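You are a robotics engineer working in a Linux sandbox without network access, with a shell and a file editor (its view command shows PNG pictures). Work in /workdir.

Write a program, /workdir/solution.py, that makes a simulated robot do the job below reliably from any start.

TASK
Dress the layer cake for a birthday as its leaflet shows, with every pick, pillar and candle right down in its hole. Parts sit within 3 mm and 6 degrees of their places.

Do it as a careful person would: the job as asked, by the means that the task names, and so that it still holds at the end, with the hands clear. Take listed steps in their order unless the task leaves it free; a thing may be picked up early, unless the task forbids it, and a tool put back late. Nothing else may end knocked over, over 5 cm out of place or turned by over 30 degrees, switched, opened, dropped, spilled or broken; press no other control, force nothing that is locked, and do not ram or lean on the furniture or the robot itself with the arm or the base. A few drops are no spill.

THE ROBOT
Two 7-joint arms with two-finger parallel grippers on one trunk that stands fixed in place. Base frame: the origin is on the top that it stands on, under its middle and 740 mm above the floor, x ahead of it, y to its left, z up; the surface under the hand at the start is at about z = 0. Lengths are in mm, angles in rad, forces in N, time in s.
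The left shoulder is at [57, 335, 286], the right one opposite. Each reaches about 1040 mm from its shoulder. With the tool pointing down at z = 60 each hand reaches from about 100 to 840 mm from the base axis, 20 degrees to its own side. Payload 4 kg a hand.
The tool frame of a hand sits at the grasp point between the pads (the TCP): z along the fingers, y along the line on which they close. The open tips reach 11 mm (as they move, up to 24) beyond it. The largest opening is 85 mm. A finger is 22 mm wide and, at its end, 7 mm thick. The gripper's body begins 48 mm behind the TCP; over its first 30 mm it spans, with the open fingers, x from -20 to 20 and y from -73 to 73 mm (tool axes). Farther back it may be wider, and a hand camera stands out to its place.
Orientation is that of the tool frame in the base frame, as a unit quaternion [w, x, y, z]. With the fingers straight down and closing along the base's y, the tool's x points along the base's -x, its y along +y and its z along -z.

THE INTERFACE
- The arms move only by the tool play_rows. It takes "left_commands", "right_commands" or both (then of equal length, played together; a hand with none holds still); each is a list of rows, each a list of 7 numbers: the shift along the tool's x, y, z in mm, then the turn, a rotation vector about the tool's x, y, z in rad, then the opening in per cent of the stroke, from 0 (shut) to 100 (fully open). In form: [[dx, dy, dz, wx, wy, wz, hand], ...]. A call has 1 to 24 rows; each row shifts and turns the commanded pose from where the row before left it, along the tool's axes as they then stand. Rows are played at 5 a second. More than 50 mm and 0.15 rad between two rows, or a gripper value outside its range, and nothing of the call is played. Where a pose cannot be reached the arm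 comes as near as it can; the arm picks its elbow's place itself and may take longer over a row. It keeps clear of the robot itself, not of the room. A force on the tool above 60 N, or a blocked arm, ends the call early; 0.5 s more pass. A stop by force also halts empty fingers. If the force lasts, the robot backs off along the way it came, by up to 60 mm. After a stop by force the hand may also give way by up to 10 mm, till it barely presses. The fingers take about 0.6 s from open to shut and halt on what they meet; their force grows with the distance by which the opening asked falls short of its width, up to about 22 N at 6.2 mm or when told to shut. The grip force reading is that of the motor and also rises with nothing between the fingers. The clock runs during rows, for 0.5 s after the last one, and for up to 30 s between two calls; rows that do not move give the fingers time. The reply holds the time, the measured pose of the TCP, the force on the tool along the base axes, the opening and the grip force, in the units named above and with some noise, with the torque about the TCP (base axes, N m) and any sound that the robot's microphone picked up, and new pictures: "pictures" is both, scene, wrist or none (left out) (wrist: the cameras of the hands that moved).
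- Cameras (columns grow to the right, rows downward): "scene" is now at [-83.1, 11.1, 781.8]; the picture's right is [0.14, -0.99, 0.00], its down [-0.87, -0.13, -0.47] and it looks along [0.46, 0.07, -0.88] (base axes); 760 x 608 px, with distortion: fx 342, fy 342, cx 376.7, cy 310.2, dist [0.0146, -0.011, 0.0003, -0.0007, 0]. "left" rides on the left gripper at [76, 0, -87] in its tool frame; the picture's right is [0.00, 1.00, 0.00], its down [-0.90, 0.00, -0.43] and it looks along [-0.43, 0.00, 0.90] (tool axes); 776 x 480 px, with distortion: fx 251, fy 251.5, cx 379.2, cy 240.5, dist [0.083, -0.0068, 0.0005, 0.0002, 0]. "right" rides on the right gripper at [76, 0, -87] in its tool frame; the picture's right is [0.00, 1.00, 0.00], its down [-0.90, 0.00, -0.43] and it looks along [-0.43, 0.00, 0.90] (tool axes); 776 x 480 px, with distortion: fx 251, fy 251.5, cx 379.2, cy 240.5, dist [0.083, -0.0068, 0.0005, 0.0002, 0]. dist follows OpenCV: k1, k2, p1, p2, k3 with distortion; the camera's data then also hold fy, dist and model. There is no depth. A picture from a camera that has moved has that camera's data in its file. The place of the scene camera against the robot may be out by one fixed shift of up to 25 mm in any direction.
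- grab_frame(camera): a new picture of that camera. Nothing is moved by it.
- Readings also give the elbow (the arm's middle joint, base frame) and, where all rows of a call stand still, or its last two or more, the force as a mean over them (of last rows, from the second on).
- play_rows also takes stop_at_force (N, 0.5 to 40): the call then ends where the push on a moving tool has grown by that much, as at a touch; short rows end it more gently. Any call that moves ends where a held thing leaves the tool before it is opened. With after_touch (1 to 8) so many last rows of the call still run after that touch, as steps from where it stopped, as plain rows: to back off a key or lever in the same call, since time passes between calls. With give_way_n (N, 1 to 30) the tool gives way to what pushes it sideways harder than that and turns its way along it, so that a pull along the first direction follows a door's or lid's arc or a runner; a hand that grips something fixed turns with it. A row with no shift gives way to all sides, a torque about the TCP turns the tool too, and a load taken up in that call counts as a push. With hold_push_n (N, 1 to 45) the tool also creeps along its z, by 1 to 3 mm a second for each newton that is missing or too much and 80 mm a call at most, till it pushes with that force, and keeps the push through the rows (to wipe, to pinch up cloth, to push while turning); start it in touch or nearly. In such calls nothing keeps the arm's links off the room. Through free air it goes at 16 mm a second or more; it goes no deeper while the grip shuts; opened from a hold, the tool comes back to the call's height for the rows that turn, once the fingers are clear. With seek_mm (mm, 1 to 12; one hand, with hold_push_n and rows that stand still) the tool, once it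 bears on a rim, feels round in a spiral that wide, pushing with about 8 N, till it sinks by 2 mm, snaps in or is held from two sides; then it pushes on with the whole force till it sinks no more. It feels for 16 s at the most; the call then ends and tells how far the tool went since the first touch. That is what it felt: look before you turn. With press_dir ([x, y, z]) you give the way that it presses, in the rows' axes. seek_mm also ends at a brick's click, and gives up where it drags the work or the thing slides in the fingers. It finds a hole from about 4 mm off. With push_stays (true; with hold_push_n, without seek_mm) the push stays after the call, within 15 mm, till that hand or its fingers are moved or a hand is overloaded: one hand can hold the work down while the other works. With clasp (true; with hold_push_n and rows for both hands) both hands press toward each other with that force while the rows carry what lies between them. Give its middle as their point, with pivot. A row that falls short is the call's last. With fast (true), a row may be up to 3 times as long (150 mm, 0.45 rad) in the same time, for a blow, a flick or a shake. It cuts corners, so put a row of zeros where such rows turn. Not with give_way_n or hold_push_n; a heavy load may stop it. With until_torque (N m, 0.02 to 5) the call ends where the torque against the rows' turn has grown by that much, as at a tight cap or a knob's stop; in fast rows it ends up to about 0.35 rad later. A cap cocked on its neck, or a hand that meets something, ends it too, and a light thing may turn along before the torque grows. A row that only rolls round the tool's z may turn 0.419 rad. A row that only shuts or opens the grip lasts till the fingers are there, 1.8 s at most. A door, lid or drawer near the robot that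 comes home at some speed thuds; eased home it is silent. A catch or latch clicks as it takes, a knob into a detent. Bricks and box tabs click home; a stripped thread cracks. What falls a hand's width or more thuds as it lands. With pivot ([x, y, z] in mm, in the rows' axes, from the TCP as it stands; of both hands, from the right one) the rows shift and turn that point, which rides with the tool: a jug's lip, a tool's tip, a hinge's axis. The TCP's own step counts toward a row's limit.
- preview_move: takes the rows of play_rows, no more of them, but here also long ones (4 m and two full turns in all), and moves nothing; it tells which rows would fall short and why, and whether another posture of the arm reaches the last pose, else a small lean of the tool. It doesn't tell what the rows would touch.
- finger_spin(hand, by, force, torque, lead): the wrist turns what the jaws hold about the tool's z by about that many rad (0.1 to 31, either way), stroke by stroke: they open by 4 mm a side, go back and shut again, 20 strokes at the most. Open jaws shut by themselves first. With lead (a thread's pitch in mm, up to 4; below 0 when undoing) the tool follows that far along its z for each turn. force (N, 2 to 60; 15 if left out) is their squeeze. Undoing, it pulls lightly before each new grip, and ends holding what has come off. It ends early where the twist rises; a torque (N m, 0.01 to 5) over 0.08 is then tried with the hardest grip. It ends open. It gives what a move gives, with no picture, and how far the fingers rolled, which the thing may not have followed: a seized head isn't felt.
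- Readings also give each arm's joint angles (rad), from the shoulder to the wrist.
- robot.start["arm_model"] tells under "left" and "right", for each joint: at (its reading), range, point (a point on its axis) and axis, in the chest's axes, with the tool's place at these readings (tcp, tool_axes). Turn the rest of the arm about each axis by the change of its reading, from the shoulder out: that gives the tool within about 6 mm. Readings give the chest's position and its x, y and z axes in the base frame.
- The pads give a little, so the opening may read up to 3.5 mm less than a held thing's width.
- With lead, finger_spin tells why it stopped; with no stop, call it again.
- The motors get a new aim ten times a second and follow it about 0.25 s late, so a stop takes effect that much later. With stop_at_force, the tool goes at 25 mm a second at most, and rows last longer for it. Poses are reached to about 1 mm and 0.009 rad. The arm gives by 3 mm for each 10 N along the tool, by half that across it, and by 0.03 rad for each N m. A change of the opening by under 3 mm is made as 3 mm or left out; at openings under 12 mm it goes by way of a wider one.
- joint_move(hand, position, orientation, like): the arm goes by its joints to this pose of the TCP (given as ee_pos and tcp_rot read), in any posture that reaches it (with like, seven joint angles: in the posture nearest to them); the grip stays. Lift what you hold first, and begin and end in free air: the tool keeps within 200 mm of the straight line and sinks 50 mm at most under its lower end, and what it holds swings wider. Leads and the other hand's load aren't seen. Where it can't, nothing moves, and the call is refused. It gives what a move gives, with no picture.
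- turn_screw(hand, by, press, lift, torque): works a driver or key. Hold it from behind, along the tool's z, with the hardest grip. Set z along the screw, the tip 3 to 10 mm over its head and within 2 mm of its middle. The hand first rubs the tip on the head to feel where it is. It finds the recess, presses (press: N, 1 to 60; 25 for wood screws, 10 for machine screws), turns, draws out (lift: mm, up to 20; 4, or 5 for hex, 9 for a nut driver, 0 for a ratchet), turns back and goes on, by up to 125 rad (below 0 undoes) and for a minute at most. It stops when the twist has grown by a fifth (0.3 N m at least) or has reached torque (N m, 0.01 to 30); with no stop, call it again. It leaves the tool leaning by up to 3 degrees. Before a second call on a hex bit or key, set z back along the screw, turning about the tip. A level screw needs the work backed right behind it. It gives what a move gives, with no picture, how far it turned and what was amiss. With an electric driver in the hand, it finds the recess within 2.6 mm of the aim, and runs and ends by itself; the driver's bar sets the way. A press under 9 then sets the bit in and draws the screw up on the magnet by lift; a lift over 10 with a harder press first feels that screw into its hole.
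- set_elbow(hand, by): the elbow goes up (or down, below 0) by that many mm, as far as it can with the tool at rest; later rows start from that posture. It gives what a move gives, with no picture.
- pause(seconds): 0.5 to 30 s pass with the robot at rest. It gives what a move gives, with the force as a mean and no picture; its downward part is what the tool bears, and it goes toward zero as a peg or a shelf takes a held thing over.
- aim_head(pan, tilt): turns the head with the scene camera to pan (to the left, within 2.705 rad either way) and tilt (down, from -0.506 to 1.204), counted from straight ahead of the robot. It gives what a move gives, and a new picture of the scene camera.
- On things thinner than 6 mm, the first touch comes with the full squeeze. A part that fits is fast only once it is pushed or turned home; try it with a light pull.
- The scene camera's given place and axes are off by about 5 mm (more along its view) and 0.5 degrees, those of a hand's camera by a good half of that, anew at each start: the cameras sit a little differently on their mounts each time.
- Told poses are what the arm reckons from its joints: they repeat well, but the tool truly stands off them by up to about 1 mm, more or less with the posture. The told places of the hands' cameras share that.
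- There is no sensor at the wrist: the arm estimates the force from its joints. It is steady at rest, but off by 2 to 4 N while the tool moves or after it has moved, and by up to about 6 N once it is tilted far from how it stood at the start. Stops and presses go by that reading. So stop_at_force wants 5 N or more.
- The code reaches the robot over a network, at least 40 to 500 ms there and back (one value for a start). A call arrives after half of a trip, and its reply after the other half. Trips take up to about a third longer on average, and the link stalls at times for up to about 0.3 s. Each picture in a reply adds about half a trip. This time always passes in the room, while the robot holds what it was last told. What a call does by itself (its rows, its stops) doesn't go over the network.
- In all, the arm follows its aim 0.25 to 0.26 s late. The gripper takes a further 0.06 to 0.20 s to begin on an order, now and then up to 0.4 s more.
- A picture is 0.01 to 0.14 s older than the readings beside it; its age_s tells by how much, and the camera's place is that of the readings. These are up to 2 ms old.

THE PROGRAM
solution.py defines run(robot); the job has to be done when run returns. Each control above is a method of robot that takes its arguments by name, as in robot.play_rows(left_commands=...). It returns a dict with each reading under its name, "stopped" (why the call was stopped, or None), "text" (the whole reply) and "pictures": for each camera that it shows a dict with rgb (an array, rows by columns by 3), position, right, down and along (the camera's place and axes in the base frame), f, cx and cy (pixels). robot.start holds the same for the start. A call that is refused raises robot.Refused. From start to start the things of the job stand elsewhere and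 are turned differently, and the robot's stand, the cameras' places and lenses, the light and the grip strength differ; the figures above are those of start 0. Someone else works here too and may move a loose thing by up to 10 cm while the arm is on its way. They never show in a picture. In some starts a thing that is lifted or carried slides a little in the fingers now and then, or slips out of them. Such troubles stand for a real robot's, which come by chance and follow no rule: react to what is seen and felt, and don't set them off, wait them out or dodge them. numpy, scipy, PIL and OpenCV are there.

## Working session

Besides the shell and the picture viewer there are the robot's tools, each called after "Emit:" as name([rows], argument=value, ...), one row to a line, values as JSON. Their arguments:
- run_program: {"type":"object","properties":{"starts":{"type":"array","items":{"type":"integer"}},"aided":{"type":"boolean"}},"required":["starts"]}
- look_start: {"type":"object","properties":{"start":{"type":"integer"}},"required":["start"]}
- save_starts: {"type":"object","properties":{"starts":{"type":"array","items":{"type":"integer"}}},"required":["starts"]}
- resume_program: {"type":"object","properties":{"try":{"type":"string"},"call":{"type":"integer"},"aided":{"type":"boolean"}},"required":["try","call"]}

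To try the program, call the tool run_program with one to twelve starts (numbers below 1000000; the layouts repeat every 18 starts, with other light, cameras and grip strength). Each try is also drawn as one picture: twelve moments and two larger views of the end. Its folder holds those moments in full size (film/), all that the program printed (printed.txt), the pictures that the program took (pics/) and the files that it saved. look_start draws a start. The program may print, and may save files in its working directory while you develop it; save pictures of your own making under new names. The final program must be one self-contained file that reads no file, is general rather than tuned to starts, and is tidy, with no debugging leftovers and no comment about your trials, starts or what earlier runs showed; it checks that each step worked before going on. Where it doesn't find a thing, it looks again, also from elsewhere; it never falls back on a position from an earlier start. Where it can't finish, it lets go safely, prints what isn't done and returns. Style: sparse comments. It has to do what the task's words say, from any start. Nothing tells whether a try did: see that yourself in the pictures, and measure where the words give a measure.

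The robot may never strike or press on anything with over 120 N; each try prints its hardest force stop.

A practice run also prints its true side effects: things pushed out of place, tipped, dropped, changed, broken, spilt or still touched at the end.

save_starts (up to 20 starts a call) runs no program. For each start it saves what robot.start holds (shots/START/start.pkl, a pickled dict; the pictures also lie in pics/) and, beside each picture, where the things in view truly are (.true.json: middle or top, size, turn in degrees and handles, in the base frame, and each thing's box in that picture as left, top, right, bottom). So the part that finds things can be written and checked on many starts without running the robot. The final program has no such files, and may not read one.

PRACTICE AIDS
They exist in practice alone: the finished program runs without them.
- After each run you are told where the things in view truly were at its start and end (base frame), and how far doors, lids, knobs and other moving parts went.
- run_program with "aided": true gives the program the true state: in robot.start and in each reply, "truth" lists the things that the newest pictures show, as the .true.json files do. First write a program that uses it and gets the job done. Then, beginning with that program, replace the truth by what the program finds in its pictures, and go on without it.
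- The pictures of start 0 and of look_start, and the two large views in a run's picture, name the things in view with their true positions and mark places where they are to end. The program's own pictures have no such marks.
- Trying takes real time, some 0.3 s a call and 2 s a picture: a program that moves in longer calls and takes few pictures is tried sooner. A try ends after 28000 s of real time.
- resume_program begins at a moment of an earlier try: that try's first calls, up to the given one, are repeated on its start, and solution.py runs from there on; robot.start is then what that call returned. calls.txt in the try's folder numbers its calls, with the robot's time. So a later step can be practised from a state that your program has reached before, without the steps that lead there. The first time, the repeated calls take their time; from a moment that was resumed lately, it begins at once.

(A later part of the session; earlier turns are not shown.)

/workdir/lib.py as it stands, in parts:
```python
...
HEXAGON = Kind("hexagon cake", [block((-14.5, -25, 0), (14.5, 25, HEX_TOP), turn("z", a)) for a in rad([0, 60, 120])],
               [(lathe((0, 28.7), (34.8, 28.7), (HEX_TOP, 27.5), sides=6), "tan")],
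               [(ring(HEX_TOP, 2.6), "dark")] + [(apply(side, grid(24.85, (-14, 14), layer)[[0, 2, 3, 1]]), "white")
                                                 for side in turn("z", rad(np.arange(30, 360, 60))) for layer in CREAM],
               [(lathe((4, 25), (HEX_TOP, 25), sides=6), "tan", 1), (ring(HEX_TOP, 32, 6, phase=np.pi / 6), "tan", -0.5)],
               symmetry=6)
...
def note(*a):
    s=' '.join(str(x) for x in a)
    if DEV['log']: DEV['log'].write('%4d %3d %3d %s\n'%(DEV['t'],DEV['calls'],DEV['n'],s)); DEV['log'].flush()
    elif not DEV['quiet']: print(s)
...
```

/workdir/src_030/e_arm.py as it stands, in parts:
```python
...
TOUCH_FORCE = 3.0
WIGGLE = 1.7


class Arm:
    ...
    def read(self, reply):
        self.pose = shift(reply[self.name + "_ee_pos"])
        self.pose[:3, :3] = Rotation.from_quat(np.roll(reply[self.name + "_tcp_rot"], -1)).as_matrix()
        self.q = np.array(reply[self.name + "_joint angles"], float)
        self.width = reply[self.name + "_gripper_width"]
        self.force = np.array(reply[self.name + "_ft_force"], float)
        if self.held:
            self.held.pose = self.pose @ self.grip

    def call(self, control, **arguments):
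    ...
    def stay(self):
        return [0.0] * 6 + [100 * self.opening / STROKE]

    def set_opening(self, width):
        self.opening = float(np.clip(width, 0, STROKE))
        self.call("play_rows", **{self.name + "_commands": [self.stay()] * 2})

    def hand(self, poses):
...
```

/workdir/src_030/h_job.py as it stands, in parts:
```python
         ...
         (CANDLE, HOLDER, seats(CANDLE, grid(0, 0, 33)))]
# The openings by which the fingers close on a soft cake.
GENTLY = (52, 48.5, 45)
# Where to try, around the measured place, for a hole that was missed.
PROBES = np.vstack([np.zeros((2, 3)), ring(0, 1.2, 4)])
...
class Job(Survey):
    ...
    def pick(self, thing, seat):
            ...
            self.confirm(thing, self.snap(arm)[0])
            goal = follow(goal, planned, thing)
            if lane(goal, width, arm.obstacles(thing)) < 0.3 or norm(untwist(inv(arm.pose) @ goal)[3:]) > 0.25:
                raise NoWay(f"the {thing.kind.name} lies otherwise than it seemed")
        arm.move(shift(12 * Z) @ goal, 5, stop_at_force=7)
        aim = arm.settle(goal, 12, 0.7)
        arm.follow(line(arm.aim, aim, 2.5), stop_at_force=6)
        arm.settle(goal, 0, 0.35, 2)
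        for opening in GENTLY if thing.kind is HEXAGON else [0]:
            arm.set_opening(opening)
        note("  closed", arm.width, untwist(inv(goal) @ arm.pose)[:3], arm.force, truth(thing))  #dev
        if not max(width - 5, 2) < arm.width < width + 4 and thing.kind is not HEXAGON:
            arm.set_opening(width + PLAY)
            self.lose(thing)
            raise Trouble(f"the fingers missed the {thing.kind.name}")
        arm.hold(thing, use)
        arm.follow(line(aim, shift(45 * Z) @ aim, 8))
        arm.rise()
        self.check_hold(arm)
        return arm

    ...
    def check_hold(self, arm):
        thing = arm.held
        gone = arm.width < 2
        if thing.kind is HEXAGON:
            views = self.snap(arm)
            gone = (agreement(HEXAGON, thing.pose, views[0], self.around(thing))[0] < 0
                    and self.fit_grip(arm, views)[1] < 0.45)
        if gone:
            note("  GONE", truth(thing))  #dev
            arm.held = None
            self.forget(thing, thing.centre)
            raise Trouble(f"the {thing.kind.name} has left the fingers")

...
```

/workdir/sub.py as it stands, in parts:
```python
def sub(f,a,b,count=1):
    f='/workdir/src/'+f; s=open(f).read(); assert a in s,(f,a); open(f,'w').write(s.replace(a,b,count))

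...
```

```bash
cd /workdir && python - <<'E'
from sub import sub
sub('src/e_arm.py','''        self.width = reply[self.name + "_gripper_width"]
''','''        self.width, self.squeeze = reply[self.name + "_gripper_width"], reply[self.name + "_grip_force"]
''')
sub('src/e_arm.py','''        self.call("play_rows", **{self.name + "_commands": [self.stay()] * 2})
''','''        return self.call("play_rows", **{self.name + "_commands": [self.stay()] * 2})["stopped"]

    def close_softly(self):
        """Closes on a soft cake till the jaws, which may chatter at first, rest on it lightly; tells whether they do."""
        for width in SOFT_GRIPS:
            calm = []
            for _ in range(12):
                restless = self.set_opening(width) or self.squeeze > 4.5 or abs(self.width - width) > 1.8
                calm = [] if restless else calm + [self.squeeze]
                note("   soft", self.width, self.squeeze, bool(restless))  #dev
                if len(calm) == 4:
                    break
            if calm and np.mean(calm) > 0.55:
                return True
        return False
''')
sub('src/e_arm.py','''WIGGLE = 1.7
''','''WIGGLE = 1.7
SOFT_GRIPS = (45.5, 42.4)
''')
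sub('src/h_job.py','''# The openings by which the fingers close on a soft cake.
GENTLY = (52, 48.5, 45)
''','')
sub('src/h_job.py','''        for opening in GENTLY if thing.kind is HEXAGON else [0]:
            arm.set_opening(opening)
''','''        if thing.kind is HEXAGON:
            caught = arm.close_softly()
        else:
            arm.set_opening(0)
            caught = max(width - 5, 2) < arm.width < width + 4
''')
sub('src/h_job.py','''        if not max(width - 5, 2) < arm.width < width + 4 and thing.kind is not HEXAGON:
''','''        if not caught:
''')
E
python build.py dev && grep -n "GENTLY" -r src; for s in 153 148 149 151 161; do echo == $s; grep -E '!!|GAVE|GONE|SOUND|lost|push|REFUSED|SURVEYED' runs/030_start$s/log.txt | cut -c1-130; done
```

```text
src/h_job.py:16:GENTLY = (52, 48.5, 45)
src/h_job.py:91:        for opening in GENTLY if thing.kind is HEXAGON else [0]:
== 153
 124  47  25 SURVEYED missing [] cpu 30
 371 201  58 !!  the other hand can't get at the bee
 376 203  59 !!  the other hand can't get at the bee
 391 210  60 !!  the bee has to be gripped anew
 650 366  92 !!  the bee lies otherwise than it seemed
 669 374  95   push bee left [-0.5 -0.2 -0.8] [-42.   0.   0.]
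 683 380  96 !!  the bee can't be gripped where it is
 753 412 108   lost bee [260.3  74.8  13.3]
 753 412 108 !!  the fingers missed the bee
 782 422 112   push bee right [ 0.1 -0.3 -0.9] [-126.    0.    0.]
 802 430 113 !!  the bee can't be gripped where it is
 837 442 117   push bee right [-0.1 -0.6 -0.8] [-64.7  17.3   0. ]
 853 448 118 !!  the bee can't be gripped where it is
 997 534 139   push bee left [-0.3 -0.5 -0.8] [52.  0.  0.]
 999 536 140   lost bee [299.5 297.9  14. ]
 999 536 140 !!  the bee is not where it was
1035 550 146   push bee left [-0.3 -0.5 -0.8] [132.   0.   0.]
1055 558 147 !!  the bee can't be gripped where it is
1091 579 153   lost bee [379.5 293.    8. ]
1091 579 153 !!  the fingers missed the bee
1115 587 157   push bee left [-0.4 -0.4 -0.8] [ 36.8 -36.8   0. ]
1132 595 158 !!  the bee can't be gripped where it is
1152 607 165   lost plate [460.2 215.   36.4]
1181 615 168   push bee left [-0.2 -0.3 -0.9] [-35.4 -35.4   0. ]
1196 621 169 !!  the bee can't be gripped where it is
1214 631 174 !!  the bee can't be got at
1226 637 177 !!  the bee can't be got at
1241 645 180 !!  the bee can't be got at
1254 652 183 !!  the bee can't be got at
1276 659 186 !!  the bee can't be got at
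1295 666 189 !!  the bee can't be got at
1345 683 198 !!  the bee can't be got at
1376 686 199 !!  the bee can't be got at
1376 687 200 !!  the bee can't be got at
1376 688 201 !!  the bee can't be got at
1376 689 202 !!  the bee can't be got at
1376 690 203 !!  the bee can't be got at
1376 691 204 !!  the bee can't be got at
1376 692 205 !!  the bee can't be got at
1376 693 206 !!  the bee can't be got at
1376 694 207 !!  the bee can't be got at
1376 695 208 !!  the bee can't be got at
1376 696 209 !!  the bee can't be got at
1697 711 218 !!  the bee can't be got at
1731 719 221 !!  the bee can't be got at
1731 720 222 !!  the bee can't be got at
1731 721 223 !!  the bee can't be got at
1731 722 224 !!  the bee can't be got at
1731 723 225 !!  the bee can't be got at
1731 724 226 !!  the bee can't be got at
1731 725 227 !!  the bee can't be got at
1731 726 228 !!  the bee can't be got at
1731 727 229 !!  the bee can't be got at
1731 728 230 !!  the bee can't be got at
1731 729 231 !!  the bee can't be got at
2010 746 240 !!  the bee can't be got at
2057 754 243 !!  the bee can't be got at
2098 761 246 !!  the bee can't be got at
2136 768 249 !!  the bee can't be got at
2177 775 252 !!  the bee can't be got at
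2226 783 255 !!  the bee can't be got at
2267 790 258 !!  the bee can't be got at
2314 798 261   lost bee [398.5 231.3   9.5]
2314 798 261 !!  the bee is not where it was
2486 862 296 !!  the bee can't be got at
2531 871 299 !!  the bee can't be got at
2558 873 299 GAVE UP the bee can't be got at
3210 1286 385   lost hive [ 249.3 -260.8   17. ]
3210 1286 385 !!  the hive is not where it was
== 148
 110  50  29 SURVEYED missing [] cpu 29
 337 216  63   push bee right [-0.3  0.5 -0.8] [46.  79.7  0. ]
 355 224  64 !!  the bee can't be gripped where it is
 387 235  68   push bee right [-0.1  0.6 -0.8] [ 48.3 -12.9   0. ]
 403 243  69 !!  the bee can't be gripped where it is
1258 876 183   lost holder [ 383.8 -302.7    7.6]
== 149
 119  54  29 SURVEYED missing [] cpu 29
 134  62  31   push bee right [ 0.1  0.3 -0.9] [11.9 44.4  0. ]
 147  68  32 !!  the bee can't be gripped where it is
 177  81  37   push bee right [-0.1  0.3 -0.9] [  65.  -112.6    0. ]
 195  88  38 !!  the bee can't be gripped where it is
 571 373  96   push pillar left [-0.5 -0.2 -0.8] [ 0. 52.  0.]
 585 379  97 !!  the bee can't be gripped where it is
 675 441 112 !!  the bee does not go into its place
 700 453 113 !!  the bee has to be gripped anew
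 849 546 132   push bee right [-0.4  0.4 -0.8] [ -34.2 -127.5    0. ]
 872 558 133 !!  the right arm did not get there: stopped in row 10 (right hand): the force on the tool changed by as much as was 
1095 708 163   push pillar left [-0.6  0.  -0.8] [ 0. 52.  0.]
1110 716 164 !!  the pillar can't be gripped where it is
1132 729 170 !!  the left arm did not get there: stopped in row 4 (left hand): the force on the tool changed by as much as was ask
1218 800 182 !!  the left arm did not get there: stopped in row 5 (left hand): the force on the tool changed by as much as was ask
1234 809 185 !!  the left arm did not get there: stopped in row 5 (left hand): the force on the tool changed by as much as was ask
1249 814 187   push pillar left [-0.3 -0.1 -0.9] [  34.2 -127.5    0. ]
1267 821 188 !!  the pillar can't be gripped where it is
1625 1075 241   GONE at [ 159.8 -329.3  134.9] yaw -150 tilt 0
1625 1075 241 !!  the hexagon cake has left the fingers
1658 1093 246   GONE at [ 158.3 -324.9  133.4] yaw -148 tilt 0
1658 1093 246 !!  the hexagon cake has left the fingers
1691 1111 251   GONE at [ 155.5 -322.8  135. ] yaw -147 tilt 1
1691 1111 251 !!  the hexagon cake has left the fingers
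1945 1288 286   push holder left [ 0.3 -0.  -0.9] [ 98.5 -26.4   0. ]
1963 1296 287 !!  the holder can't be gripped where it is
2098 1392 307 !!  the holder has to be gripped anew
== 151
 272  88  41 SURVEYED missing ['bee', 'holder'] cpu 69
 500 204  71 !!  the right arm did not get there: stopped in row 4 (right hand): the held thing left the tool; the commanded pose 
 502 205  71   GONE at [163.5 149.8 123.6] yaw 153 tilt 79
 877 429 114   push bee right [-0.2 -0.3 -0.9] [-44.4  11.9   0. ]
 894 436 115 !!  the bee can't be gripped where it is
 939 458 121 !!  the right arm did not get there: stopped in row 4 (right hand): the held thing left the tool; the commanded pose 
 940 459 121   GONE at [205.8 181.9 125.1] yaw -30 tilt 90
1075 532 139   push bee right [ 0.3 -0.2 -0.9] [-53. -53.   0.]
1091 538 140 !!  the bee can't be gripped where it is
2052 1114 273 !!  the left arm finds no way
2363 1259 326 !!  the holder has to be gripped anew
== 161
 136  57  31 SURVEYED missing [] cpu 29
 302 165  54 SOUND heard: thud
 302 165  54 !!  the right arm did not get there: stopped in row 4 (right hand): the held thing left the tool; the commanded pose 
 302 165  54   GONE at [213.9 148.  185.8] yaw 61 tilt 92
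 600 375  92   push bee right [-0.3  0.  -0.9] [-79.7 -46.    0. ]
 616 381  93 !!  the bee can't be gripped where it is
 866 539 126   push bee left [-0.6  0.  -0.8] [25.9 96.6  0. ]
 884 546 127 !!  the bee can't be gripped where it is
1441 911 195   GONE at [ 196.7 -161.8  132.4] yaw 113 tilt 0
1441 911 195 !!  the hexagon cake has left the fingers
1911 1200 263 !!  the holder has slid in the fingers
1919 1205 264 !!  the holder can't be brought to its place
1919 1206 265 !!  the holder can't be brought to its place
1941 1214 266 !!  the holder has to be gripped anew
2062 1295 285   push holder left [-0.3 -0.2 -0.9] [109.1  63.    0. ]
2080 1302 286 !!  the holder can't be gripped where it isTraceback (most recent call last):
  File "<stdin>", line 2, in <module>
  File "/workdir/sub.py", line 2, in sub
    f='/workdir/src/'+f; s=open(f).read(); assert a in s,(f,a); open(f,'w').write(s.replace(a,b,count))
                           ~~~~^^^
FileNotFoundError: [Errno 2] No such file or directory: '/workdir/src/src/e_arm.py'
```

```bash
cd /workdir && python - <<'E'
from sub import sub
sub('e_arm.py','''        self.width = reply[self.name + "_gripper_width"]
''','''        self.width, self.squeeze = reply[self.name + "_gripper_width"], reply[self.name + "_grip_force"]
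''')
sub('e_arm.py','''        self.call("play_rows", **{self.name + "_commands": [self.stay()] * 2})
''','''        return self.call("play_rows", **{self.name + "_commands": [self.stay()] * 2})["stopped"]

    def close_softly(self):
        """Closes on a soft cake till the jaws, which may chatter at first, rest on it lightly; tells whether they do."""
        for width in SOFT_GRIPS:
            calm = []
            for _ in range(12):
                restless = self.set_opening(width) or self.squeeze > 4.5 or abs(self.width - width) > 1.8
                calm = [] if restless else calm + [self.squeeze]
                note("   soft", self.width, self.squeeze, bool(restless))  #dev
                if len(calm) == 4:
                    break
            if calm and np.mean(calm) > 0.55:
                return True
        return False
''')
sub('e_arm.py','''WIGGLE = 1.7
''','''WIGGLE = 1.7
SOFT_GRIPS = (45.5, 42.4)
''')
sub('h_job.py','''# The openings by which the fingers close on a soft cake.
GENTLY = (52, 48.5, 45)
''','')
sub('h_job.py','''        for opening in GENTLY if thing.kind is HEXAGON else [0]:
            arm.set_opening(opening)
''','''        if thing.kind is HEXAGON:
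            caught = arm.close_softly()
        else:
            arm.set_opening(0)
            caught = max(width - 5, 2) < arm.width < width + 4
''')
sub('h_job.py','''        if not max(width - 5, 2) < arm.width < width + 4 and thing.kind is not HEXAGON:
''','''        if not caught:
''')
E
python build.py dev; awk '$1>=985 && $1<=1400' runs/030_start153/log.txt | grep -v -E 'settle|cake 0' | cut -c1-175; awk '$1>=2260 && $1<=2560' runs/030_start153/log.txt | grep -v -E 'settle|cake 0' | cut -c1-175
```

```text
 988 532 139   refit bee match 0.50 n 41 vote 0.30 shown 1.00 d [-2.1 -0.6  0. ] [-0.  -0.  -0.4]
 988 532 139   refit rack match 0.67 n 54 vote 0.95 shown 0.67 d [ 0.3  0.7 -0. ] [ 0. -0.  0.]
 997 534 139   push bee left [-0.3 -0.5 -0.8] [52.  0.  0.]
 999 536 140   refit bee match 0.40 n 11 vote -0.84 shown 0.15 d [-1.7 -0.8  0. ] [-0. -0.  0.]
 999 536 140   lost bee [299.5 297.9  14. ]
 999 536 140 !!  the bee is not where it was
1001 538 141   explore [376. 249.  50.] ['bee']
1011 542 143   explore [313. 306.   9.] ['bee']
1016 545 145   cand bee 0.54 [301. 298.  10.] 0.34
1016 545 145 == bee at [301.3 298.2   9.5] yaw 1 tilt 70 TRUE [-1.3 -0.2 -0.5] yaw 0.0 tilt 70
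1025 548 146   refit bee match 0.69 n 52 vote 0.70 shown 1.00 d [ 0.4 -0.  -0. ] [-0.   0.  -1.7]
1025 548 146   refit rack match 0.66 n 101 vote 0.75 shown 0.98 d [ 0.3  0.5 -0. ] [ 0.   0.  -0.1]
1035 550 146   push bee left [-0.3 -0.5 -0.8] [132.   0.   0.]
1037 552 147   refit bee match 0.68 n 42 vote 0.66 shown 1.00 d [-0.4 -0.4  0. ] [ 0.  -0.   0.9]
1037 552 147   refit rack match 0.66 n 102 vote 0.80 shown 0.95 d [-0.3 -0.6  0. ] [-0. -0. -0.]
1055 558 147 !!  the bee can't be gripped where it is
1058 561 148   explore [376. 249.  50.] ['bee']
1065 564 150   cand bee 0.34 [381. 292.   8.] -0.0
1065 564 150 == bee at [381.2 291.6   8. ] yaw 46 tilt 90 TRUE [-2.2  1.4 -2. ] yaw 41.0 tilt 79
1071 566 151   refit bee match 0.59 n 58 vote 0.91 shown 1.00 d [-1.2  1.3 -0. ] [ 0. -0. -8.]
1071 566 151   refit plate match 0.79 n 81 vote 0.89 shown 0.27 d [-0.2 -0.3  0. ] [-0.   0.  -0.1]
1071 566 151   refit rack match 0.72 n 97 vote 0.77 shown 0.96 d [-0.1 -0.1  0. ] [ 0.  -0.  -0.2]
1074 567 151   plan left hand over w 4 gap 3.0 [-0.2 -0.2 -1. ] [-3.9  0.  20.6] [ 1.  0. -0.]
1077 569 152   refit bee match 0.68 n 56 vote 0.93 shown 1.00 d [-0.2 -0.5 -0. ] [-0.  -0.   1.9]
1077 569 152   refit plate match 0.45 n 189 vote 0.80 shown 0.47 d [-0.2  0.4 -0. ] [-0.   0.   0.5]
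1077 569 152   refit rack match 0.73 n 96 vote 0.86 shown 0.92 d [ 0.  -0.1  0. ] [-0.  0. -0.]
1081 571 153   refit bee match 0.62 n 70 vote 0.90 shown 1.00 d [-0.1  0.3 -0. ] [ 0.  -0.   0.3]
1081 571 153   refit plate match 0.44 n 141 vote 0.70 shown 0.41 d [0.  0.3 0. ] [-0.  0. -0.]
1081 571 153   refit rack match 0.74 n 86 vote 0.75 shown 0.86 d [-0.1  0.   0. ] [-0.  0. -0.]
1090 578 153   closed 0.0 [ 0.5  0.2 -0.5] [-0.6  1.3 -1.1] at [379.5 293.    8. ] yaw 39 tilt 90 TRUE [-0.5 -1.  -2. ] yaw 44.0 tilt 79
1091 579 153   lost bee [379.5 293.    8. ]
1091 579 153 !!  the fingers missed the bee
1094 581 154   explore [376. 246.  50.] ['bee']
1097 584 156   cand bee 0.68 [382. 290.   8.] -0.0
1097 584 156 == bee at [382.1 290.5   8. ] yaw 44 tilt 90 TRUE [-1.1  0.5  0. ] yaw 45.0 tilt 90
1101 586 157   refit bee match 0.82 n 56 vote 0.95 shown 1.00 d [-0.2 -0.7 -0. ] [-0.  -0.   0.4]
1101 586 157   refit plate match 0.73 n 301 vote 0.53 shown 0.84 d [ 0.3 -1.5  0. ] [ 0.  -0.  -0.3]
1101 586 157   refit rack match 0.70 n 88 vote 0.75 shown 0.79 d [ 0.1 -0.7 -0. ] [ 0.  -0.  -0.2]
1115 587 157   push bee left [-0.4 -0.4 -0.8] [ 36.8 -36.8   0. ]
1118 589 158   refit bee match 0.82 n 54 vote 0.97 shown 1.00 d [-0.2  0.1 -0. ] [ 0. -0. -0.]
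1118 589 158   refit plate match 0.73 n 156 vote 0.86 shown 0.41 d [-0.4  0.7 -0. ] [-0.  -0.   0.4]
1118 589 158   refit rack match 0.67 n 95 vote 0.82 shown 0.93 d [-0.2  0.1 -0. ] [ 0.  -0.  -0.1]
1132 595 158 !!  the bee can't be gripped where it is
1134 598 159   explore [376. 249.  50.] ['bee']
1139 601 161   explore [520. 276.   8.] ['bee']
1147 604 163   explore [511. 147.   9.] ['bee']
1152 607 165   lost plate [460.2 215.   36.4]
1152 607 165   cand plate 0.69 [469. 207.  37.] 1.0
1152 607 165   explore [406. 267.   9.] ['bee']
1158 610 167   cand bee 0.66 [397. 275.   6.] 0.19
1158 610 167 == bee at [396.7 275.5   5.8] yaw 44 tilt 79 TRUE [-0.7  1.5  0.2] yaw 44.0 tilt 79
1169 613 168   refit bee match 0.64 n 55 vote 0.90 shown 1.00 d [ 0.7  0.7 -0. ] [-0.   0.  -1.1]
1169 613 168   refit rack match 0.00 n 0 vote 0.74 shown 0.27 d [-0.  0.  0.] [ 0. -0.  0.]
1169 613 168   refit plate match 0.67 n 395 vote 0.81 shown 0.99 d [-0.5  0.2 -0. ] [ 0.  -0.   0.1]
1181 615 168   push bee left [-0.2 -0.3 -0.9] [-35.4 -35.4   0. ]
1184 617 169   refit bee match 0.74 n 45 vote 0.97 shown 1.00 d [-0.7 -1.6 -0. ] [ 0.  -0.   2.2]
1184 617 169   refit rack match 0.73 n 95 vote 0.71 shown 0.87 d [-0.1 -0.5  0. ] [ 0.   0.  -0.1]
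1184 617 169   refit plate match 0.74 n 215 vote 0.42 shown 0.76 d [ 0.2 -1.9  0. ] [-0. -0. -0.]
1196 621 169 !!  the bee can't be gripped where it is
1199 624 170   explore [376. 198.  50.] ['bee']
1205 627 172   cand bee 0.31 [396. 223.  23.] 0.34
1205 627 172   cand bee 0.28 [394. 226.  14.] 0.0
1205 627 172 == bee at [395.6 223.   23. ] yaw 91 tilt 70 TRUE [-12.6  28.  -17. ] yaw 20.0 tilt 81
1211 629 173   refit bee match 0.33 n 49 vote -0.29 shown 0.96 d [ 0.5 -1.5 -0. ] [ 0.  -0.  -0.7]
1211 629 173   anew bee [396. 223.  23.] 0.02 -> 0.28 d [ 3.2 -5.  -3.7] [-39.8  81.7  55.6]
1211 629 173   refit rack match 0.65 n 52 vote 0.90 shown 0.58 d [0.  1.2 0. ] [0.  0.  0.2]
1211 629 173   refit pillar match 0.50 n 114 vote 0.90 shown 0.62 d [-1.3  0.3  0. ] [-0.  -0.   0.2]
1211 629 173   refit plate match 0.70 n 290 vote 0.89 shown 0.79 d [1.3 0.1 0. ] [0.1 0.  1.2]
1214 631 174   refit bee match 0.27 n 49 vote 0.26 shown 0.93 d [-0.8  1.4 -0. ] [ 0.   0.  -3.9]
1214 631 174   anew bee [399. 218.  19.] 0.27 -> 0.34 d [ 4.6 10.   2.2] [ -4.5 -10.4  50.3]
1214 631 174   refit rack match 0.70 n 71 vote 0.91 shown 0.71 d [0.1 0.1 0. ] [0.  0.  0.2]
1214 631 174   refit pillar match 0.67 n 91 vote 0.96 shown 0.62 d [ 0.  -0.1 -0. ] [0.  0.  4.4]
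1214 631 174   refit plate match 0.74 n 325 vote 0.95 shown 0.87 d [-0.1 -0.1 -0. ] [0.  0.  0.2]
1214 631 174 !!  the bee can't be got at
1217 633 175 == bee at [403.3 227.9  21.5] yaw -88 tilt 90 TRUE [-20.3  23.1 -15.5] yaw 20.0 tilt 81
1220 635 176   refit bee match 0.26 n 54 vote -0.31 shown 1.00 d [ 0.2 -0.5  0. ] [0.  0.  4.9]
1220 635 176   anew bee [403. 228.  21.] 0.00 -> 0.30 d [-0.8  0.3 -0. ] [0.  0.  2.1]
1220 635 176   refit rack match 0.74 n 102 vote 0.85 shown 0.95 d [-0.2 -0.1 -0. ] [ 0. -0. -0.]
1220 635 176   refit pillar match 0.64 n 80 vote 0.61 shown 0.62 d [-0.1 -0.4 -0. ] [-0.  -0.  -2.2]
1220 635 176   refit plate match 0.60 n 246 vote 0.62 shown 0.60 d [ 0.2 -0.4 -0. ] [ 0.   0.  -0.7]
1226 637 177   refit bee match 0.21 n 58 vote -0.10 shown 1.00 d [-0.5  0.4 -0. ] [ 0.  -0.   0.8]
1226 637 177   anew bee [403. 228.  21.] 0.05 -> 0.29 d [-5.2 -6.5 -2.2] [  4.6  10.5 -55. ]
1226 637 177   refit rack match 0.79 n 38 vote 0.85 shown 0.49 d [ 0.1  0.2 -0. ] [ 0.   0.  -0.1]
1226 637 177   refit pillar match 0.75 n 91 vote 0.37 shown 0.62 d [-0.3  0.3 -0. ] [ 0.   0.  -0.9]
1226 637 177   refit plate match 0.81 n 305 vote 0.71 shown 0.93 d [-0.8  0.1 -0. ] [-0.  0. -0.]
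1226 637 177 !!  the bee can't be got at
1233 641 178 == bee at [397.4 221.7  19.3] yaw -141 tilt 79 TRUE [-14.4  29.3 -13.3] yaw 20.0 tilt 81
1237 643 179   refit bee match 0.31 n 41 vote 0.10 shown 0.89 d [-2.6  1.6 -0. ] [ -0.   -0.  -15.8]
1237 643 179   anew bee [395. 223.  19.] 0.21 -> 0.32 d [-0.4  0.2 -0. ] [ 0.  -0.  -1.7]
1237 643 179   refit rack match 0.61 n 87 vote 0.67 shown 0.88 d [-0.4 -0.6  0. ] [-0. -0.  0.]
1237 643 179   refit pillar match 0.54 n 77 vote 0.38 shown 0.62 d [-0.2 -1.1  0. ] [ 0.  -0.   0.7]
1237 643 179   refit plate match 0.74 n 165 vote 0.67 shown 0.53 d [ 0.3 -0.9  0. ] [-0.   0.  -0.5]
1241 645 180   refit bee match 0.24 n 48 vote 0.24 shown 0.93 d [ 0.1  0.  -0. ] [ 0.  -0.  -4.2]
1241 645 180   anew bee [394. 224.  19.] 0.24 -> 0.33 d [ 0.1 -0.2 -0. ] [-0.  -0.  -0.5]
1241 645 180   refit rack match 0.72 n 90 vote 0.76 shown 0.80 d [ 0.1  0.4 -0. ] [ 0.  -0.   0.1]
1241 645 180   refit pillar match 0.60 n 78 vote 0.31 shown 0.62 d [ 0.1  0.6 -0. ] [-0.   0.  -6.5]
1241 645 180   refit plate match 0.66 n 179 vote 0.77 shown 0.46 d [0.2 0.9 0. ] [-0.   0.   0.1]
1241 645 180 !!  the bee can't be got at
1244 647 181 == bee at [394.4 223.4  19.3] yaw -159 tilt 79 TRUE [-11.4  27.6 -13.3] yaw 20.0 tilt 81
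1248 649 182   refit bee match 0.35 n 46 vote 0.15 shown 0.89 d [ 0.4 -1.4 -0. ] [-0.  -0.  -0.4]
1248 649 182   anew bee [395. 222.  19.] 0.25 -> 0.32 d [-0.5  0.4 -0. ] [ 0.  -0.  -0.5]
1248 649 182   refit rack match 0.74 n 89 vote 0.78 shown 0.81 d [ 0.2  0.4 -0. ] [-0.  -0.   0.1]
1248 649 182   refit pillar match 0.67 n 79 vote 0.57 shown 0.62 d [ 0.4  0.5 -0. ] [-0.  -0.   1.8]
1248 649 182   refit plate match 0.77 n 155 vote 0.85 shown 0.45 d [ 0.1  0.4 -0. ] [-0.  -0.   0.6]
1254 652 183   refit bee match 0.32 n 50 vote 0.22 shown 0.93 d [-0.1 -0.3 -0. ] [-0.  -0.  -2.2]
1254 652 183   anew bee [394. 223.  19.] 0.27 -> 0.33 d [-0.   0.3 -0. ] [ 0.  -0.  -0.3]
1254 652 183   refit rack match 0.70 n 82 vote 0.79 shown 0.75 d [-0.4  0.1 -0. ] [-0.   0.  -0.1]
1254 652 183   refit pillar match 0.66 n 84 vote 0.96 shown 0.62 d [-0.6 -0.2 -0. ] [ 0.  -0.  -4.3]
1254 652 183   refit plate match 0.70 n 154 vote 0.80 shown 0.40 d [-0.6 -0.5 -0. ] [0. 0. 0.]
1254 652 183 !!  the bee can't be got at
1262 655 184 == bee at [394.1 222.9  19.3] yaw -163 tilt 79 TRUE [-11.1  28.1 -13.3] yaw 20.0 tilt 81
1268 657 185   refit bee match 0.19 n 37 vote 0.05 shown 0.89 d [ 0.2 -0.3  0. ] [ 0.  -0.  -2.2]
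1268 657 185   anew bee [394. 223.  19.] 0.12 -> 0.31 d [ 0.1 -0.1 -0. ] [ 0.  -0.  -0.6]
1268 657 185   refit rack match 0.70 n 56 vote 0.90 shown 0.68 d [ 0.3 -1.   0. ] [-0.  0. -0.]
1268 657 185   refit pillar match 0.56 n 87 vote 0.69 shown 0.62 d [ 0.3 -1.   0. ] [0.  0.  0.9]
1268 657 185   refit plate match 0.74 n 310 vote 0.31 shown 0.97 d [ 0.5 -0.9  0. ] [-0.  -0.  -0.2]
1276 659 186   refit bee match 0.31 n 50 vote 0.20 shown 0.93 d [ 0.3 -0.3 -0. ] [-0.  -0.  -1.1]
1276 659 186   anew bee [395. 223.  19.] 0.26 -> 0.29 d [-0.1 -0.  -0. ] [ 0. -0. -1.]
1276 659 186   refit rack match 0.70 n 83 vote 0.76 shown 0.76 d [-0.2  0.9 -0. ] [-0.   0.  -0.1]
1276 659 186   refit pillar match 0.72 n 85 vote 0.96 shown 0.62 d [-0.1  0.7 -0. ] [ 0. -0. -1.]
1276 659 186   refit plate match 0.67 n 150 vote 0.74 shown 0.41 d [-0.6  1.  -0. ] [-0.  -0.   0.2]
1276 659 186 !!  the bee can't be got at
1283 662 187 == bee at [394.4 222.5  19.3] yaw -166 tilt 79 TRUE [-11.4  28.5 -13.3] yaw 20.0 tilt 81
1289 664 188   refit bee match 0.26 n 46 vote 0.23 shown 0.93 d [ 0.1  0.1 -0. ] [-0. -0.  3.]
1289 664 188   anew bee [394. 222.  19.] 0.24 -> 0.32 d [ 0.  -0.1 -0. ] [ 0.  -0.  -0.2]
1289 664 188   refit rack match 0.71 n 94 vote 0.79 shown 0.92 d [ 0.1 -0.5 -0. ] [ 0.  -0.  -0.1]
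1289 664 188   refit pillar match 0.65 n 75 vote 0.05 shown 0.62 d [-0.1 -0.1 -0. ] [-0.  -0.  -7.6]
1289 664 188   refit plate match 0.74 n 166 vote 0.78 shown 0.48 d [0.5 0.3 0. ] [-0.   0.  -0.2]
1295 666 189   refit bee match 0.29 n 49 vote 0.20 shown 0.93 d [-0.1 -0.  -0. ] [-0.  -0.   0.8]
1295 666 189   anew bee [394. 222.  19.] 0.25 -> 0.29 d [-0.1  0.2 -0. ] [ 0.  -0.  -0.5]
1295 666 189   refit rack match 0.72 n 80 vote 0.80 shown 0.86 d [ 0.2  0.2 -0. ] [ 0. -0.  0.]
1295 666 189   refit pillar match 0.63 n 90 vote 0.96 shown 0.62 d [ 0.1 -0.  -0. ] [-0.   0.  -3.7]
1295 666 189   refit plate match 0.70 n 325 vote 0.78 shown 0.79 d [-0.1 -0.6 -0. ] [ 0.   0.  -0.1]
1295 666 189 !!  the bee can't be got at
1295 667 190   cand plate 0.73 [471. 206.  36.] 1.0
1295 667 190   cand rack 0.69 [305. 215.  21.] 1.0
1295 667 190   cand rack 0.57 [ 340. -294.   13.] 1.0
1295 667 190   cand pillar 0.45 [357. 214.  50.] 1.0
1295 667 190   explore [400. 111.   9.] ['hive', 'bee', 'pillar', 'holder', 'candle']
1302 670 192   cand bee 0.29 [398. 226.   8.] -0.0
1302 670 192   cand bee 0.24 [368. 204.  49.] 0.0
1302 670 192   cand pillar 0.77 [393. 111.  11.] -0.02
1302 670 192   cand pillar 0.22 [361. 110.  11.] -0.02
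1302 670 192   explore [388. 240.   9.] ['hive', 'bee', 'pillar', 'holder', 'candle']
1311 673 194   cand bee 0.36 [398. 226.   8.] -0.0
1311 673 194   cand bee 0.27 [396. 223.  21.] 0.0
1311 673 194   cand pillar 0.67 [450. 362.  11.] -0.02
1311 673 194   explore [241. 264.  48.] ['hive', 'holder', 'candle']
1320 676 196 == bee at [397.6 226.2   8. ] yaw -146 tilt 90 TRUE [-14.6  24.8  -2. ] yaw 20.0 tilt 81
1332 679 197   refit bee match 0.66 n 17 vote 0.71 shown 0.33 d [ 0.4 -2.2  0. ] [ 0.  -0.   4.8]
1332 679 197   anew bee [398. 226.   8.] 0.36 -> 0.37 d [-2.4 -2.5  0. ] [  0.    0.  -12.7]
1332 679 197   refit plate match 0.78 n 289 vote 0.57 shown 0.95 d [-0.5 -0.5  0. ] [-0.  -0.  -0.1]
1332 679 197   refit rack match 0.79 n 30 vote 0.75 shown 0.45 d [-0.  -0.3  0. ] [-0. -0. -0.]
1332 679 197   refit pillar match 0.66 n 113 vote 0.80 shown 0.62 d [-0.2  0.2 -0. ] [-0.  -0.  -3.1]
1345 683 198   refit bee match 0.57 n 27 vote 0.65 shown 0.70 d [-1.2 -0.9  0. ] [-0.  -0.  -0.6]
1345 683 198   refit plate match 0.75 n 320 vote 0.33 shown 1.00 d [ 0.3 -1.2  0. ] [-0.  -0.   0.2]
1345 683 198   refit rack match 0.69 n 59 vote 0.82 shown 0.71 d [-0.3 -1.   0. ] [-0.   0.  -0.1]
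1345 683 198   refit pillar match 0.57 n 93 vote 0.61 shown 0.62 d [ 0.1 -1.4  0. ] [-0.  -0.   3.6]
1345 683 198 !!  the bee can't be got at
1376 686 199 == bee at [394.3 222.8   8. ] yaw -157 tilt 90 TRUE [-11.3  28.2  -2. ] yaw 20.0 tilt 81
1376 686 199 !!  the bee can't be got at
1376 687 200 == bee at [394.3 222.8   8. ] yaw -157 tilt 90 TRUE [-11.3  28.2  -2. ] yaw 20.0 tilt 81
1376 687 200 !!  the bee can't be got at
1376 688 201 == bee at [394.3 222.8   8. ] yaw -157 tilt 90 TRUE [-11.3  28.2  -2. ] yaw 20.0 tilt 81
1376 688 201 !!  the bee can't be got at
1376 689 202 == bee at [394.3 222.8   8. ] yaw -157 tilt 90 TRUE [-11.3  28.2  -2. ] yaw 20.0 tilt 81
1376 689 202 !!  the bee can't be got at
1376 690 203 == bee at [394.3 222.8   8. ] yaw -157 tilt 90 TRUE [-11.3  28.2  -2. ] yaw 20.0 tilt 81
1376 690 203 !!  the bee can't be got at
1376 691 204 == bee at [394.3 222.8   8. ] yaw -157 tilt 90 TRUE [-11.3  28.2  -2. ] yaw 20.0 tilt 81
1376 691 204 !!  the bee can't be got at
1376 692 205 == bee at [394.3 222.8   8. ] yaw -157 tilt 90 TRUE [-11.3  28.2  -2. ] yaw 20.0 tilt 81
1376 692 205 !!  the bee can't be got at
1376 693 206 == bee at [394.3 222.8   8. ] yaw -157 tilt 90 TRUE [-11.3  28.2  -2. ] yaw 20.0 tilt 81
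1376 693 206 !!  the bee can't be got at
1376 694 207 == bee at [394.3 222.8   8. ] yaw -157 tilt 90 TRUE [-11.3  28.2  -2. ] yaw 20.0 tilt 81
1376 694 207 !!  the bee can't be got at
1376 695 208 == bee at [394.3 222.8   8. ] yaw -157 tilt 90 TRUE [-11.3  28.2  -2. ] yaw 20.0 tilt 81
1376 695 208 !!  the bee can't be got at
1376 696 209 == bee at [394.3 222.8   8. ] yaw -157 tilt 90 TRUE [-11.3  28.2  -2. ] yaw 20.0 tilt 81
1376 696 209 !!  the bee can't be got at
1376 697 210   cand plate 0.72 [471. 206.  36.] 1.0
1376 697 210   cand rack 0.69 [305. 215.  21.] 1.0
1376 697 210   cand rack 0.57 [ 340. -294.   13.] 1.0
1376 697 210   cand pillar 0.43 [357. 214.  50.] 1.0
1376 697 210   explore [379. 111.   7.] ['hive', 'bee', 'pillar', 'holder', 'candle']
2264 788 257   refit bee match 0.67 n 16 vote 0.42 shown 0.41 d [-1.7  0.7 -0. ] [ 0.  -0.   2.1]
2264 788 257   anew bee [398. 229.  10.] 0.40 -> 0.23 d [-1.7  0.7 -0. ] [ 0.  -0.   2.1]
2264 788 257   refit rack match 0.81 n 33 vote 0.79 shown 0.43 d [-0.  0.  0.] [-0. -0.  0.]
2264 788 257   refit plate match 0.77 n 279 vote 0.68 shown 0.95 d [-0.   0.1 -0. ] [-0.   0.  -0.1]
2264 788 257   refit pillar match 0.80 n 115 vote 0.72 shown 0.62 d [-0.1  0.1 -0. ] [ 0.  -0.   0.5]
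2267 790 258   refit bee match 0.69 n 16 vote 0.42 shown 0.41 d [-1.6  0.8 -0. ] [ 0.  -0.   3.1]
2267 790 258   anew bee [398. 229.  10.] 0.40 -> 0.23 d [-1.6  0.8 -0. ] [ 0.  -0.   3.1]
2267 790 258   refit rack match 0.82 n 33 vote 0.79 shown 0.43 d [ 0. -0. -0.] [-0. -0. -0.]
2267 790 258   refit plate match 0.77 n 279 vote 0.68 shown 0.95 d [ 0.  -0.1 -0. ] [-0.   0.  -0.1]
2267 790 258   refit pillar match 0.80 n 115 vote 0.72 shown 0.62 d [ 0.  -0.1 -0. ] [ 0.  -0.   0.9]
2267 790 258 !!  the bee can't be got at
2300 793 259 == bee at [398.4 229.2   9.5] yaw 132 tilt 70 TRUE [-15.4  21.8  -3.5] yaw 20.0 tilt 81
2305 795 260   refit bee match 0.66 n 16 vote 0.42 shown 0.41 d [-1.8  0.7 -0. ] [ 0.  -0.   5.5]
2305 795 260   anew bee [398. 229.  10.] 0.40 -> 0.22 d [-1.8  0.7 -0. ] [ 0.  -0.   5.5]
2305 795 260   refit rack match 0.81 n 33 vote 0.79 shown 0.43 d [-0.4 -0.2 -0. ] [-0.  0. -0.]
2305 795 260   refit plate match 0.77 n 277 vote 0.66 shown 0.94 d [-0.5 -0.2 -0. ] [-0.  0.  0.]
2305 795 260   refit pillar match 0.79 n 115 vote 0.74 shown 0.62 d [-0.4 -0.2 -0. ] [ 0.  -0.   0.3]
2314 798 261   refit bee match 0.37 n 20 vote 0.68 shown 0.57 d [ 0.2  1.1 -0. ] [-0.   0.  -3.1]
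2314 798 261   anew bee [398. 231.  10.] 0.37 -> 0.17 d [ 2.4 23.5 -1.5] [-100.1   -0.4   77. ]
2314 798 261   lost bee [398.5 231.3   9.5]
2314 798 261 !!  the bee is not where it was
2319 801 262   explore [376. 198.  50.] ['hive', 'bee', 'holder', 'candle']
2325 804 264   cand bee 0.33 [396. 226.   8.] 0.0
2325 804 264   cand bee 0.26 [370. 221.  55.] 0.0
2325 804 264   explore [388. 237.   9.] ['hive', 'bee', 'holder', 'candle']
2334 808 266   cand bee 0.44 [398. 228.   8.] -0.0
2334 808 266   explore [388. 237.   9.] ['hive', 'bee', 'holder', 'candle']
2342 811 268   cand bee 0.27 [404. 233.  19.] 0.19
2342 811 268   cand bee 0.42 [398. 228.   8.] 0.0
2342 811 268   cand bee 0.27 [404. 233.  19.] 0.19
2342 811 268   explore [388. 237.   9.] ['hive', 'bee', 'holder', 'candle']
2350 814 270   cand bee 0.45 [398. 228.   8.] 0.0
2350 814 270   cand bee 0.29 [395. 223.  19.] 0.19
2350 814 270   explore [388. 237.   9.] ['hive', 'bee', 'holder', 'candle']
2359 817 272   cand bee 0.42 [397. 228.   8.] -0.0
2359 817 272   explore [418. 141.   7.] ['hive', 'bee', 'holder', 'candle']
2364 820 274   explore [301.  99.   7.] ['hive', 'bee', 'holder', 'candle']
2374 824 276   cand bee 0.26 [337.  52.  75.] 1.0
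2374 824 276   explore [ 373. -291.   33.] ['hive', 'bee', 'holder', 'candle']
2386 828 278   cand hive 0.6 [ 248. -261.   17.] 1.0
2386 828 278   cand holder 0.64 [ 434. -403.    8.] 0.0
2386 828 278   cand holder 0.62 [ 422. -322.    8.] -0.0
2386 828 278   cand candle 0.38 [ 368. -246.   35.] 1.0
2386 828 278   cand candle 0.37 [ 364. -296.   36.] 1.0
2386 828 278   cand candle 0.36 [ 360. -346.   36.] 1.0
2386 828 278   explore [ 360. -346.   56.] ['bee', 'holder', 'candle']
2396 832 280   anew hive [ 248. -261.   17.] 0.60 -> 0.78 d [ 0.9 -0.  -0. ] [0.  0.  0.2]
2396 832 280   anew holder [ 434. -403.    8.] 0.64 -> 0.72 d [0. 0. 0.] [-0.  0. -0.]
2396 832 280   anew holder [ 422. -322.    8.] 0.62 -> 0.73 d [0. 0. 0.] [-0.  0. -0.]
2396 832 280   cand candle 0.44 [ 360. -346.   36.] 1.0
2396 832 280   explore [265. -87.  85.] ['bee', 'holder']
2402 835 282   cand bee 0.34 [ 338. -133.   76.] 0.99
2402 835 282   cand bee 0.31 [337.  52.  75.] 1.0
2402 835 282   cand holder 0.76 [162. -71.   8.] -0.0
2402 835 282   explore [232. 381.   8.] ['bee']
2413 838 284   explore [109. 216.   8.] ['bee']
2425 842 286   explore [ 142. -486.    8.] ['bee']
2442 847 288   explore [367. 345.   8.] ['bee']
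2453 851 290   cand bee 0.42 [395. 227.   6.] 0.19
2453 851 290   cand bee 0.3 [404. 236.  31.] -0.71
2453 851 290   explore [385. 237.   9.] ['bee']
2461 854 292   cand bee 0.42 [397. 228.   8.] -0.0
2461 854 292   cand bee 0.28 [399. 223.  19.] 0.19
2461 854 292   explore [385. 237.   9.] ['bee']
2469 857 294   cand bee 0.45 [385. 249.  10.] 0.34
2469 857 294   cand bee 0.3 [403. 236.  31.] -0.71
2469 857 294 == bee at [385.4 249.5   9.5] yaw -65 tilt 70 TRUE [-2.4  1.5 -3.5] yaw 20.0 tilt 81
2476 859 295   refit bee match 0.49 n 37 vote 0.32 shown 1.00 d [ 0.6 -0.2  0. ] [-0.  -0.  -1.6]
2476 859 295   anew bee [386. 250.  10.] 0.41 -> 0.43 d [ 11.8 -21.   -1.5] [ -78.5  -78.2 -104.1]
2476 859 295   refit rack match 0.72 n 60 vote 0.84 shown 0.61 d [0.2 0.2 0. ] [0. 0. 0.]
2476 859 295   refit plate match 0.60 n 284 vote 0.78 shown 0.72 d [0.1 0.  0. ] [ 0.  -0.   0.2]
2476 859 295   refit pillar match 0.80 n 111 vote 0.88 shown 0.62 d [ 0.5  0.2 -0. ] [ 0.   0.  -1.8]
2486 862 296   refit bee match 0.49 n 26 vote 0.61 shown 0.52 d [-0.6  0.   0. ] [0.  0.  0.3]
2486 862 296   anew bee [397. 228.   8.] 0.49 -> 0.32 d [ 6.8  5.5 -2.2] [ 5.4  9.8 33.7]
2486 862 296   refit rack match 0.66 n 33 vote 0.60 shown 0.46 d [ 0.  -0.1  0. ] [-0. -0.  0.]
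2486 862 296   refit plate match 0.78 n 296 vote 0.50 shown 0.93 d [ 0.  -0.1  0. ] [0.  0.  0.1]
2486 862 296   refit pillar match 0.55 n 107 vote 0.63 shown 0.62 d [-0.2  0.1 -0. ] [ 0.  -0.   3.1]
2486 862 296 !!  the bee can't be got at
2511 864 297 == bee at [403.4 234.    5.8] yaw -102 tilt 79 TRUE [-20.4  17.    0.2] yaw 20.0 tilt 81
2522 868 298   refit bee match 0.44 n 28 vote 0.82 shown 0.59 d [-0.5 -4.5 -0. ] [ -0.   -0.  -14.1]
2522 868 298   anew bee [403. 229.   6.] 0.44 -> 0.38 d [-0.3 -0.8 -0. ] [-0.  -0.  -1.6]
2522 868 298   refit rack match 0.74 n 15 vote 0.48 shown 0.38 d [0.3 0.1 0. ] [-0.  0.  0.]
2522 868 298   refit plate match 0.70 n 355 vote 0.87 shown 0.98 d [ 0.1  0.5 -0. ] [ 0.  -0.   0.2]
2522 868 298   refit pillar match 0.73 n 128 vote 0.88 shown 0.62 d [ 0.4 -0.1 -0. ] [ 0.  -0.   0.8]
2531 871 299   refit bee match 0.53 n 20 vote 0.95 shown 0.59 d [ 0.5  0.7 -0. ] [ 0.  -0.  -6.3]
2531 871 299   anew bee [403. 229.   6.] 0.53 -> 0.41 d [-0.3 -1.6 -0. ] [-0.  -0.  -1.5]
2531 871 299   refit rack match 0.70 n 105 vote 0.69 shown 0.93 d [-0.6 -0.8  0. ] [ 0.  0. -0.]
2531 871 299   refit plate match 0.79 n 307 vote 0.46 shown 0.98 d [ 0.6 -2.4  0. ] [ 0.  -0.   0.1]
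2531 871 299   refit pillar match 0.50 n 68 vote 0.74 shown 0.62 d [-0.5 -0.2  0. ] [-0.  0. -4.]
2531 871 299 !!  the bee can't be got at
2558 873 299 GAVE UP the bee can't be got at
2558 874 300 == pillar at [449.5 361.8  10.9] yaw -47 tilt 91 TRUE [-0.5  0.2  0.1] yaw -136.0 tilt 91
```

```bash
cd /workdir && for f in runs/02[6-9]*/log.txt runs/030*/log.txt; do n=$(grep -c GAVE $f); [ $n -gt 0 ] && echo $f $n; done; cat t/at.py; cat hv.py | head -40
```

```text
runs/026_start112/log.txt 1
runs/026_start113/log.txt 2
runs/028_start128/log.txt 1
runs/030_start153/log.txt 1
runs/030_start158/log.txt 2
"""python t/at.py RUN N x,y,z [count] [mm] [first last] -> best views of a place"""
import sys; sys.path.insert(0,'/workdir')
from hv import *
def best(run,n,p,count=5,mm=60,lo=0,hi=None,D=None):
    D=D or data(run,n); p=np.array(p,float); sc=[]; S=state(D,0,n)
    for i in range(lo,hi or len(D)):
        w=D[i]['view']; told=w['told']; loc=(p-told[:3,3])@told[:3,:3]
        if loc[2]>30 and abs(loc[0]/loc[2])<1.2 and abs(loc[1]/loc[2])<.8: sc.append((w['focal'][0]/norm(loc),i,unit(told[:3,3]-p)))
    sc.sort(key=lambda x:-x[0]); got=[]
    for s,i,d in sc:
        if len(got)<count and all(norm(d-e)>.25 for _,e in got): got.append((i,d))
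    return [crop(D,i,n,p,mm,draw=False) for i,_ in sorted(got,key=lambda x:x[0])]
if __name__=='__main__':
    a=sys.argv; sheet(best(a[1],int(a[2]),eval(a[3]),*map(int,a[4:])),5)
"""held views: python hv.py RUN N i j k ... -> crops around the held thing (or place) in those records"""
import sys
from ds import *
def state(D,i,n,S=None):
    st=D[i]; S=S or Job(fake.Fake(n%18))
    for k,c in st['cams'].items(): vars(S.cameras[k]).update(c)
    S.things[:]=[]
    for k,p,pl in st['things']: S.things.append(Thing(getattr(lib,k),p.copy())); S.things[-1].placed=pl
    if S.all(CAKE): S.cake=S.all(CAKE)[0]; S.leaflet=S.all(LEAFLET)[0]
    for a,d in zip(S.arms,st['arms']):
        a.pose,a.q,a.width,a.grip=d['pose'],d['q'],d['width'],d['grip']; a.held=S.things[d['held']] if d['held'] is not None else None
    return S
def crop(D,i,n,near=None,mm=55,size=300,draw=True):
    S=state(D,i,n); v=mkview(S,D[i])
    th=min(S.things[4:],key=lambda t:norm(t.centre-near)) if near is not None else next(a.held for a in S.arms if a.held)
    c=th.centre if near is None else np.array(near,float); u=v.project(c).round(); half=int(mm*v.scale(c)); k=size/(2*half)
    im=cv2.resize(cv2.getRectSubPix(v.raw,(2*half,2*half),tuple(map(float,u-.5))),(size,size),interpolation=cv2.INTER_CUBIC)
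    if draw:
        p,_,_=outline(th.kind,th.pose,v,S.around(th))
        for a in (v.project(apply(th.pose,p))-u+half+.5)*k-.5: cv2.circle(im,tuple((a*16).round().astype(int).tolist()),10,(255,0,0),-1,cv2.LINE_AA,4)
    cv2.putText(im,'%d %s t%d'%(i,v.camera.name,D[i]['t']),(2,12),0,.45,(0,0,255),1); return im
def data(run,n): return stream(f'/workdir/runs/{run}_start{n}/views.pkl')
if __name__=='__main__':
    run,n=sys.argv[1],int(sys.argv[2]); D=data(run,n); ims=[]; near=None; mm=55
    for a in sys.argv[3:]:
        if a=='held': near=None
        elif a[0]=='w': mm=int(a[1:])
        elif ',' in a: near=np.array(eval(a),float)
        else:
            for i in (range(int(a.split('-')[0]),int(a.split('-')[1])+1) if '-' in a else [int(a)]): ims.append(crop(D,i,n,near,mm))
    sheet(ims,5)
```

```bash
cd /workdir && python hv.py 030 153 w60 388,240,8 168 169 171 172 173 174 176 177 179 180 192 194 197 198 261 266 270 294 295 296 && echo ok
```

```text
ok
```

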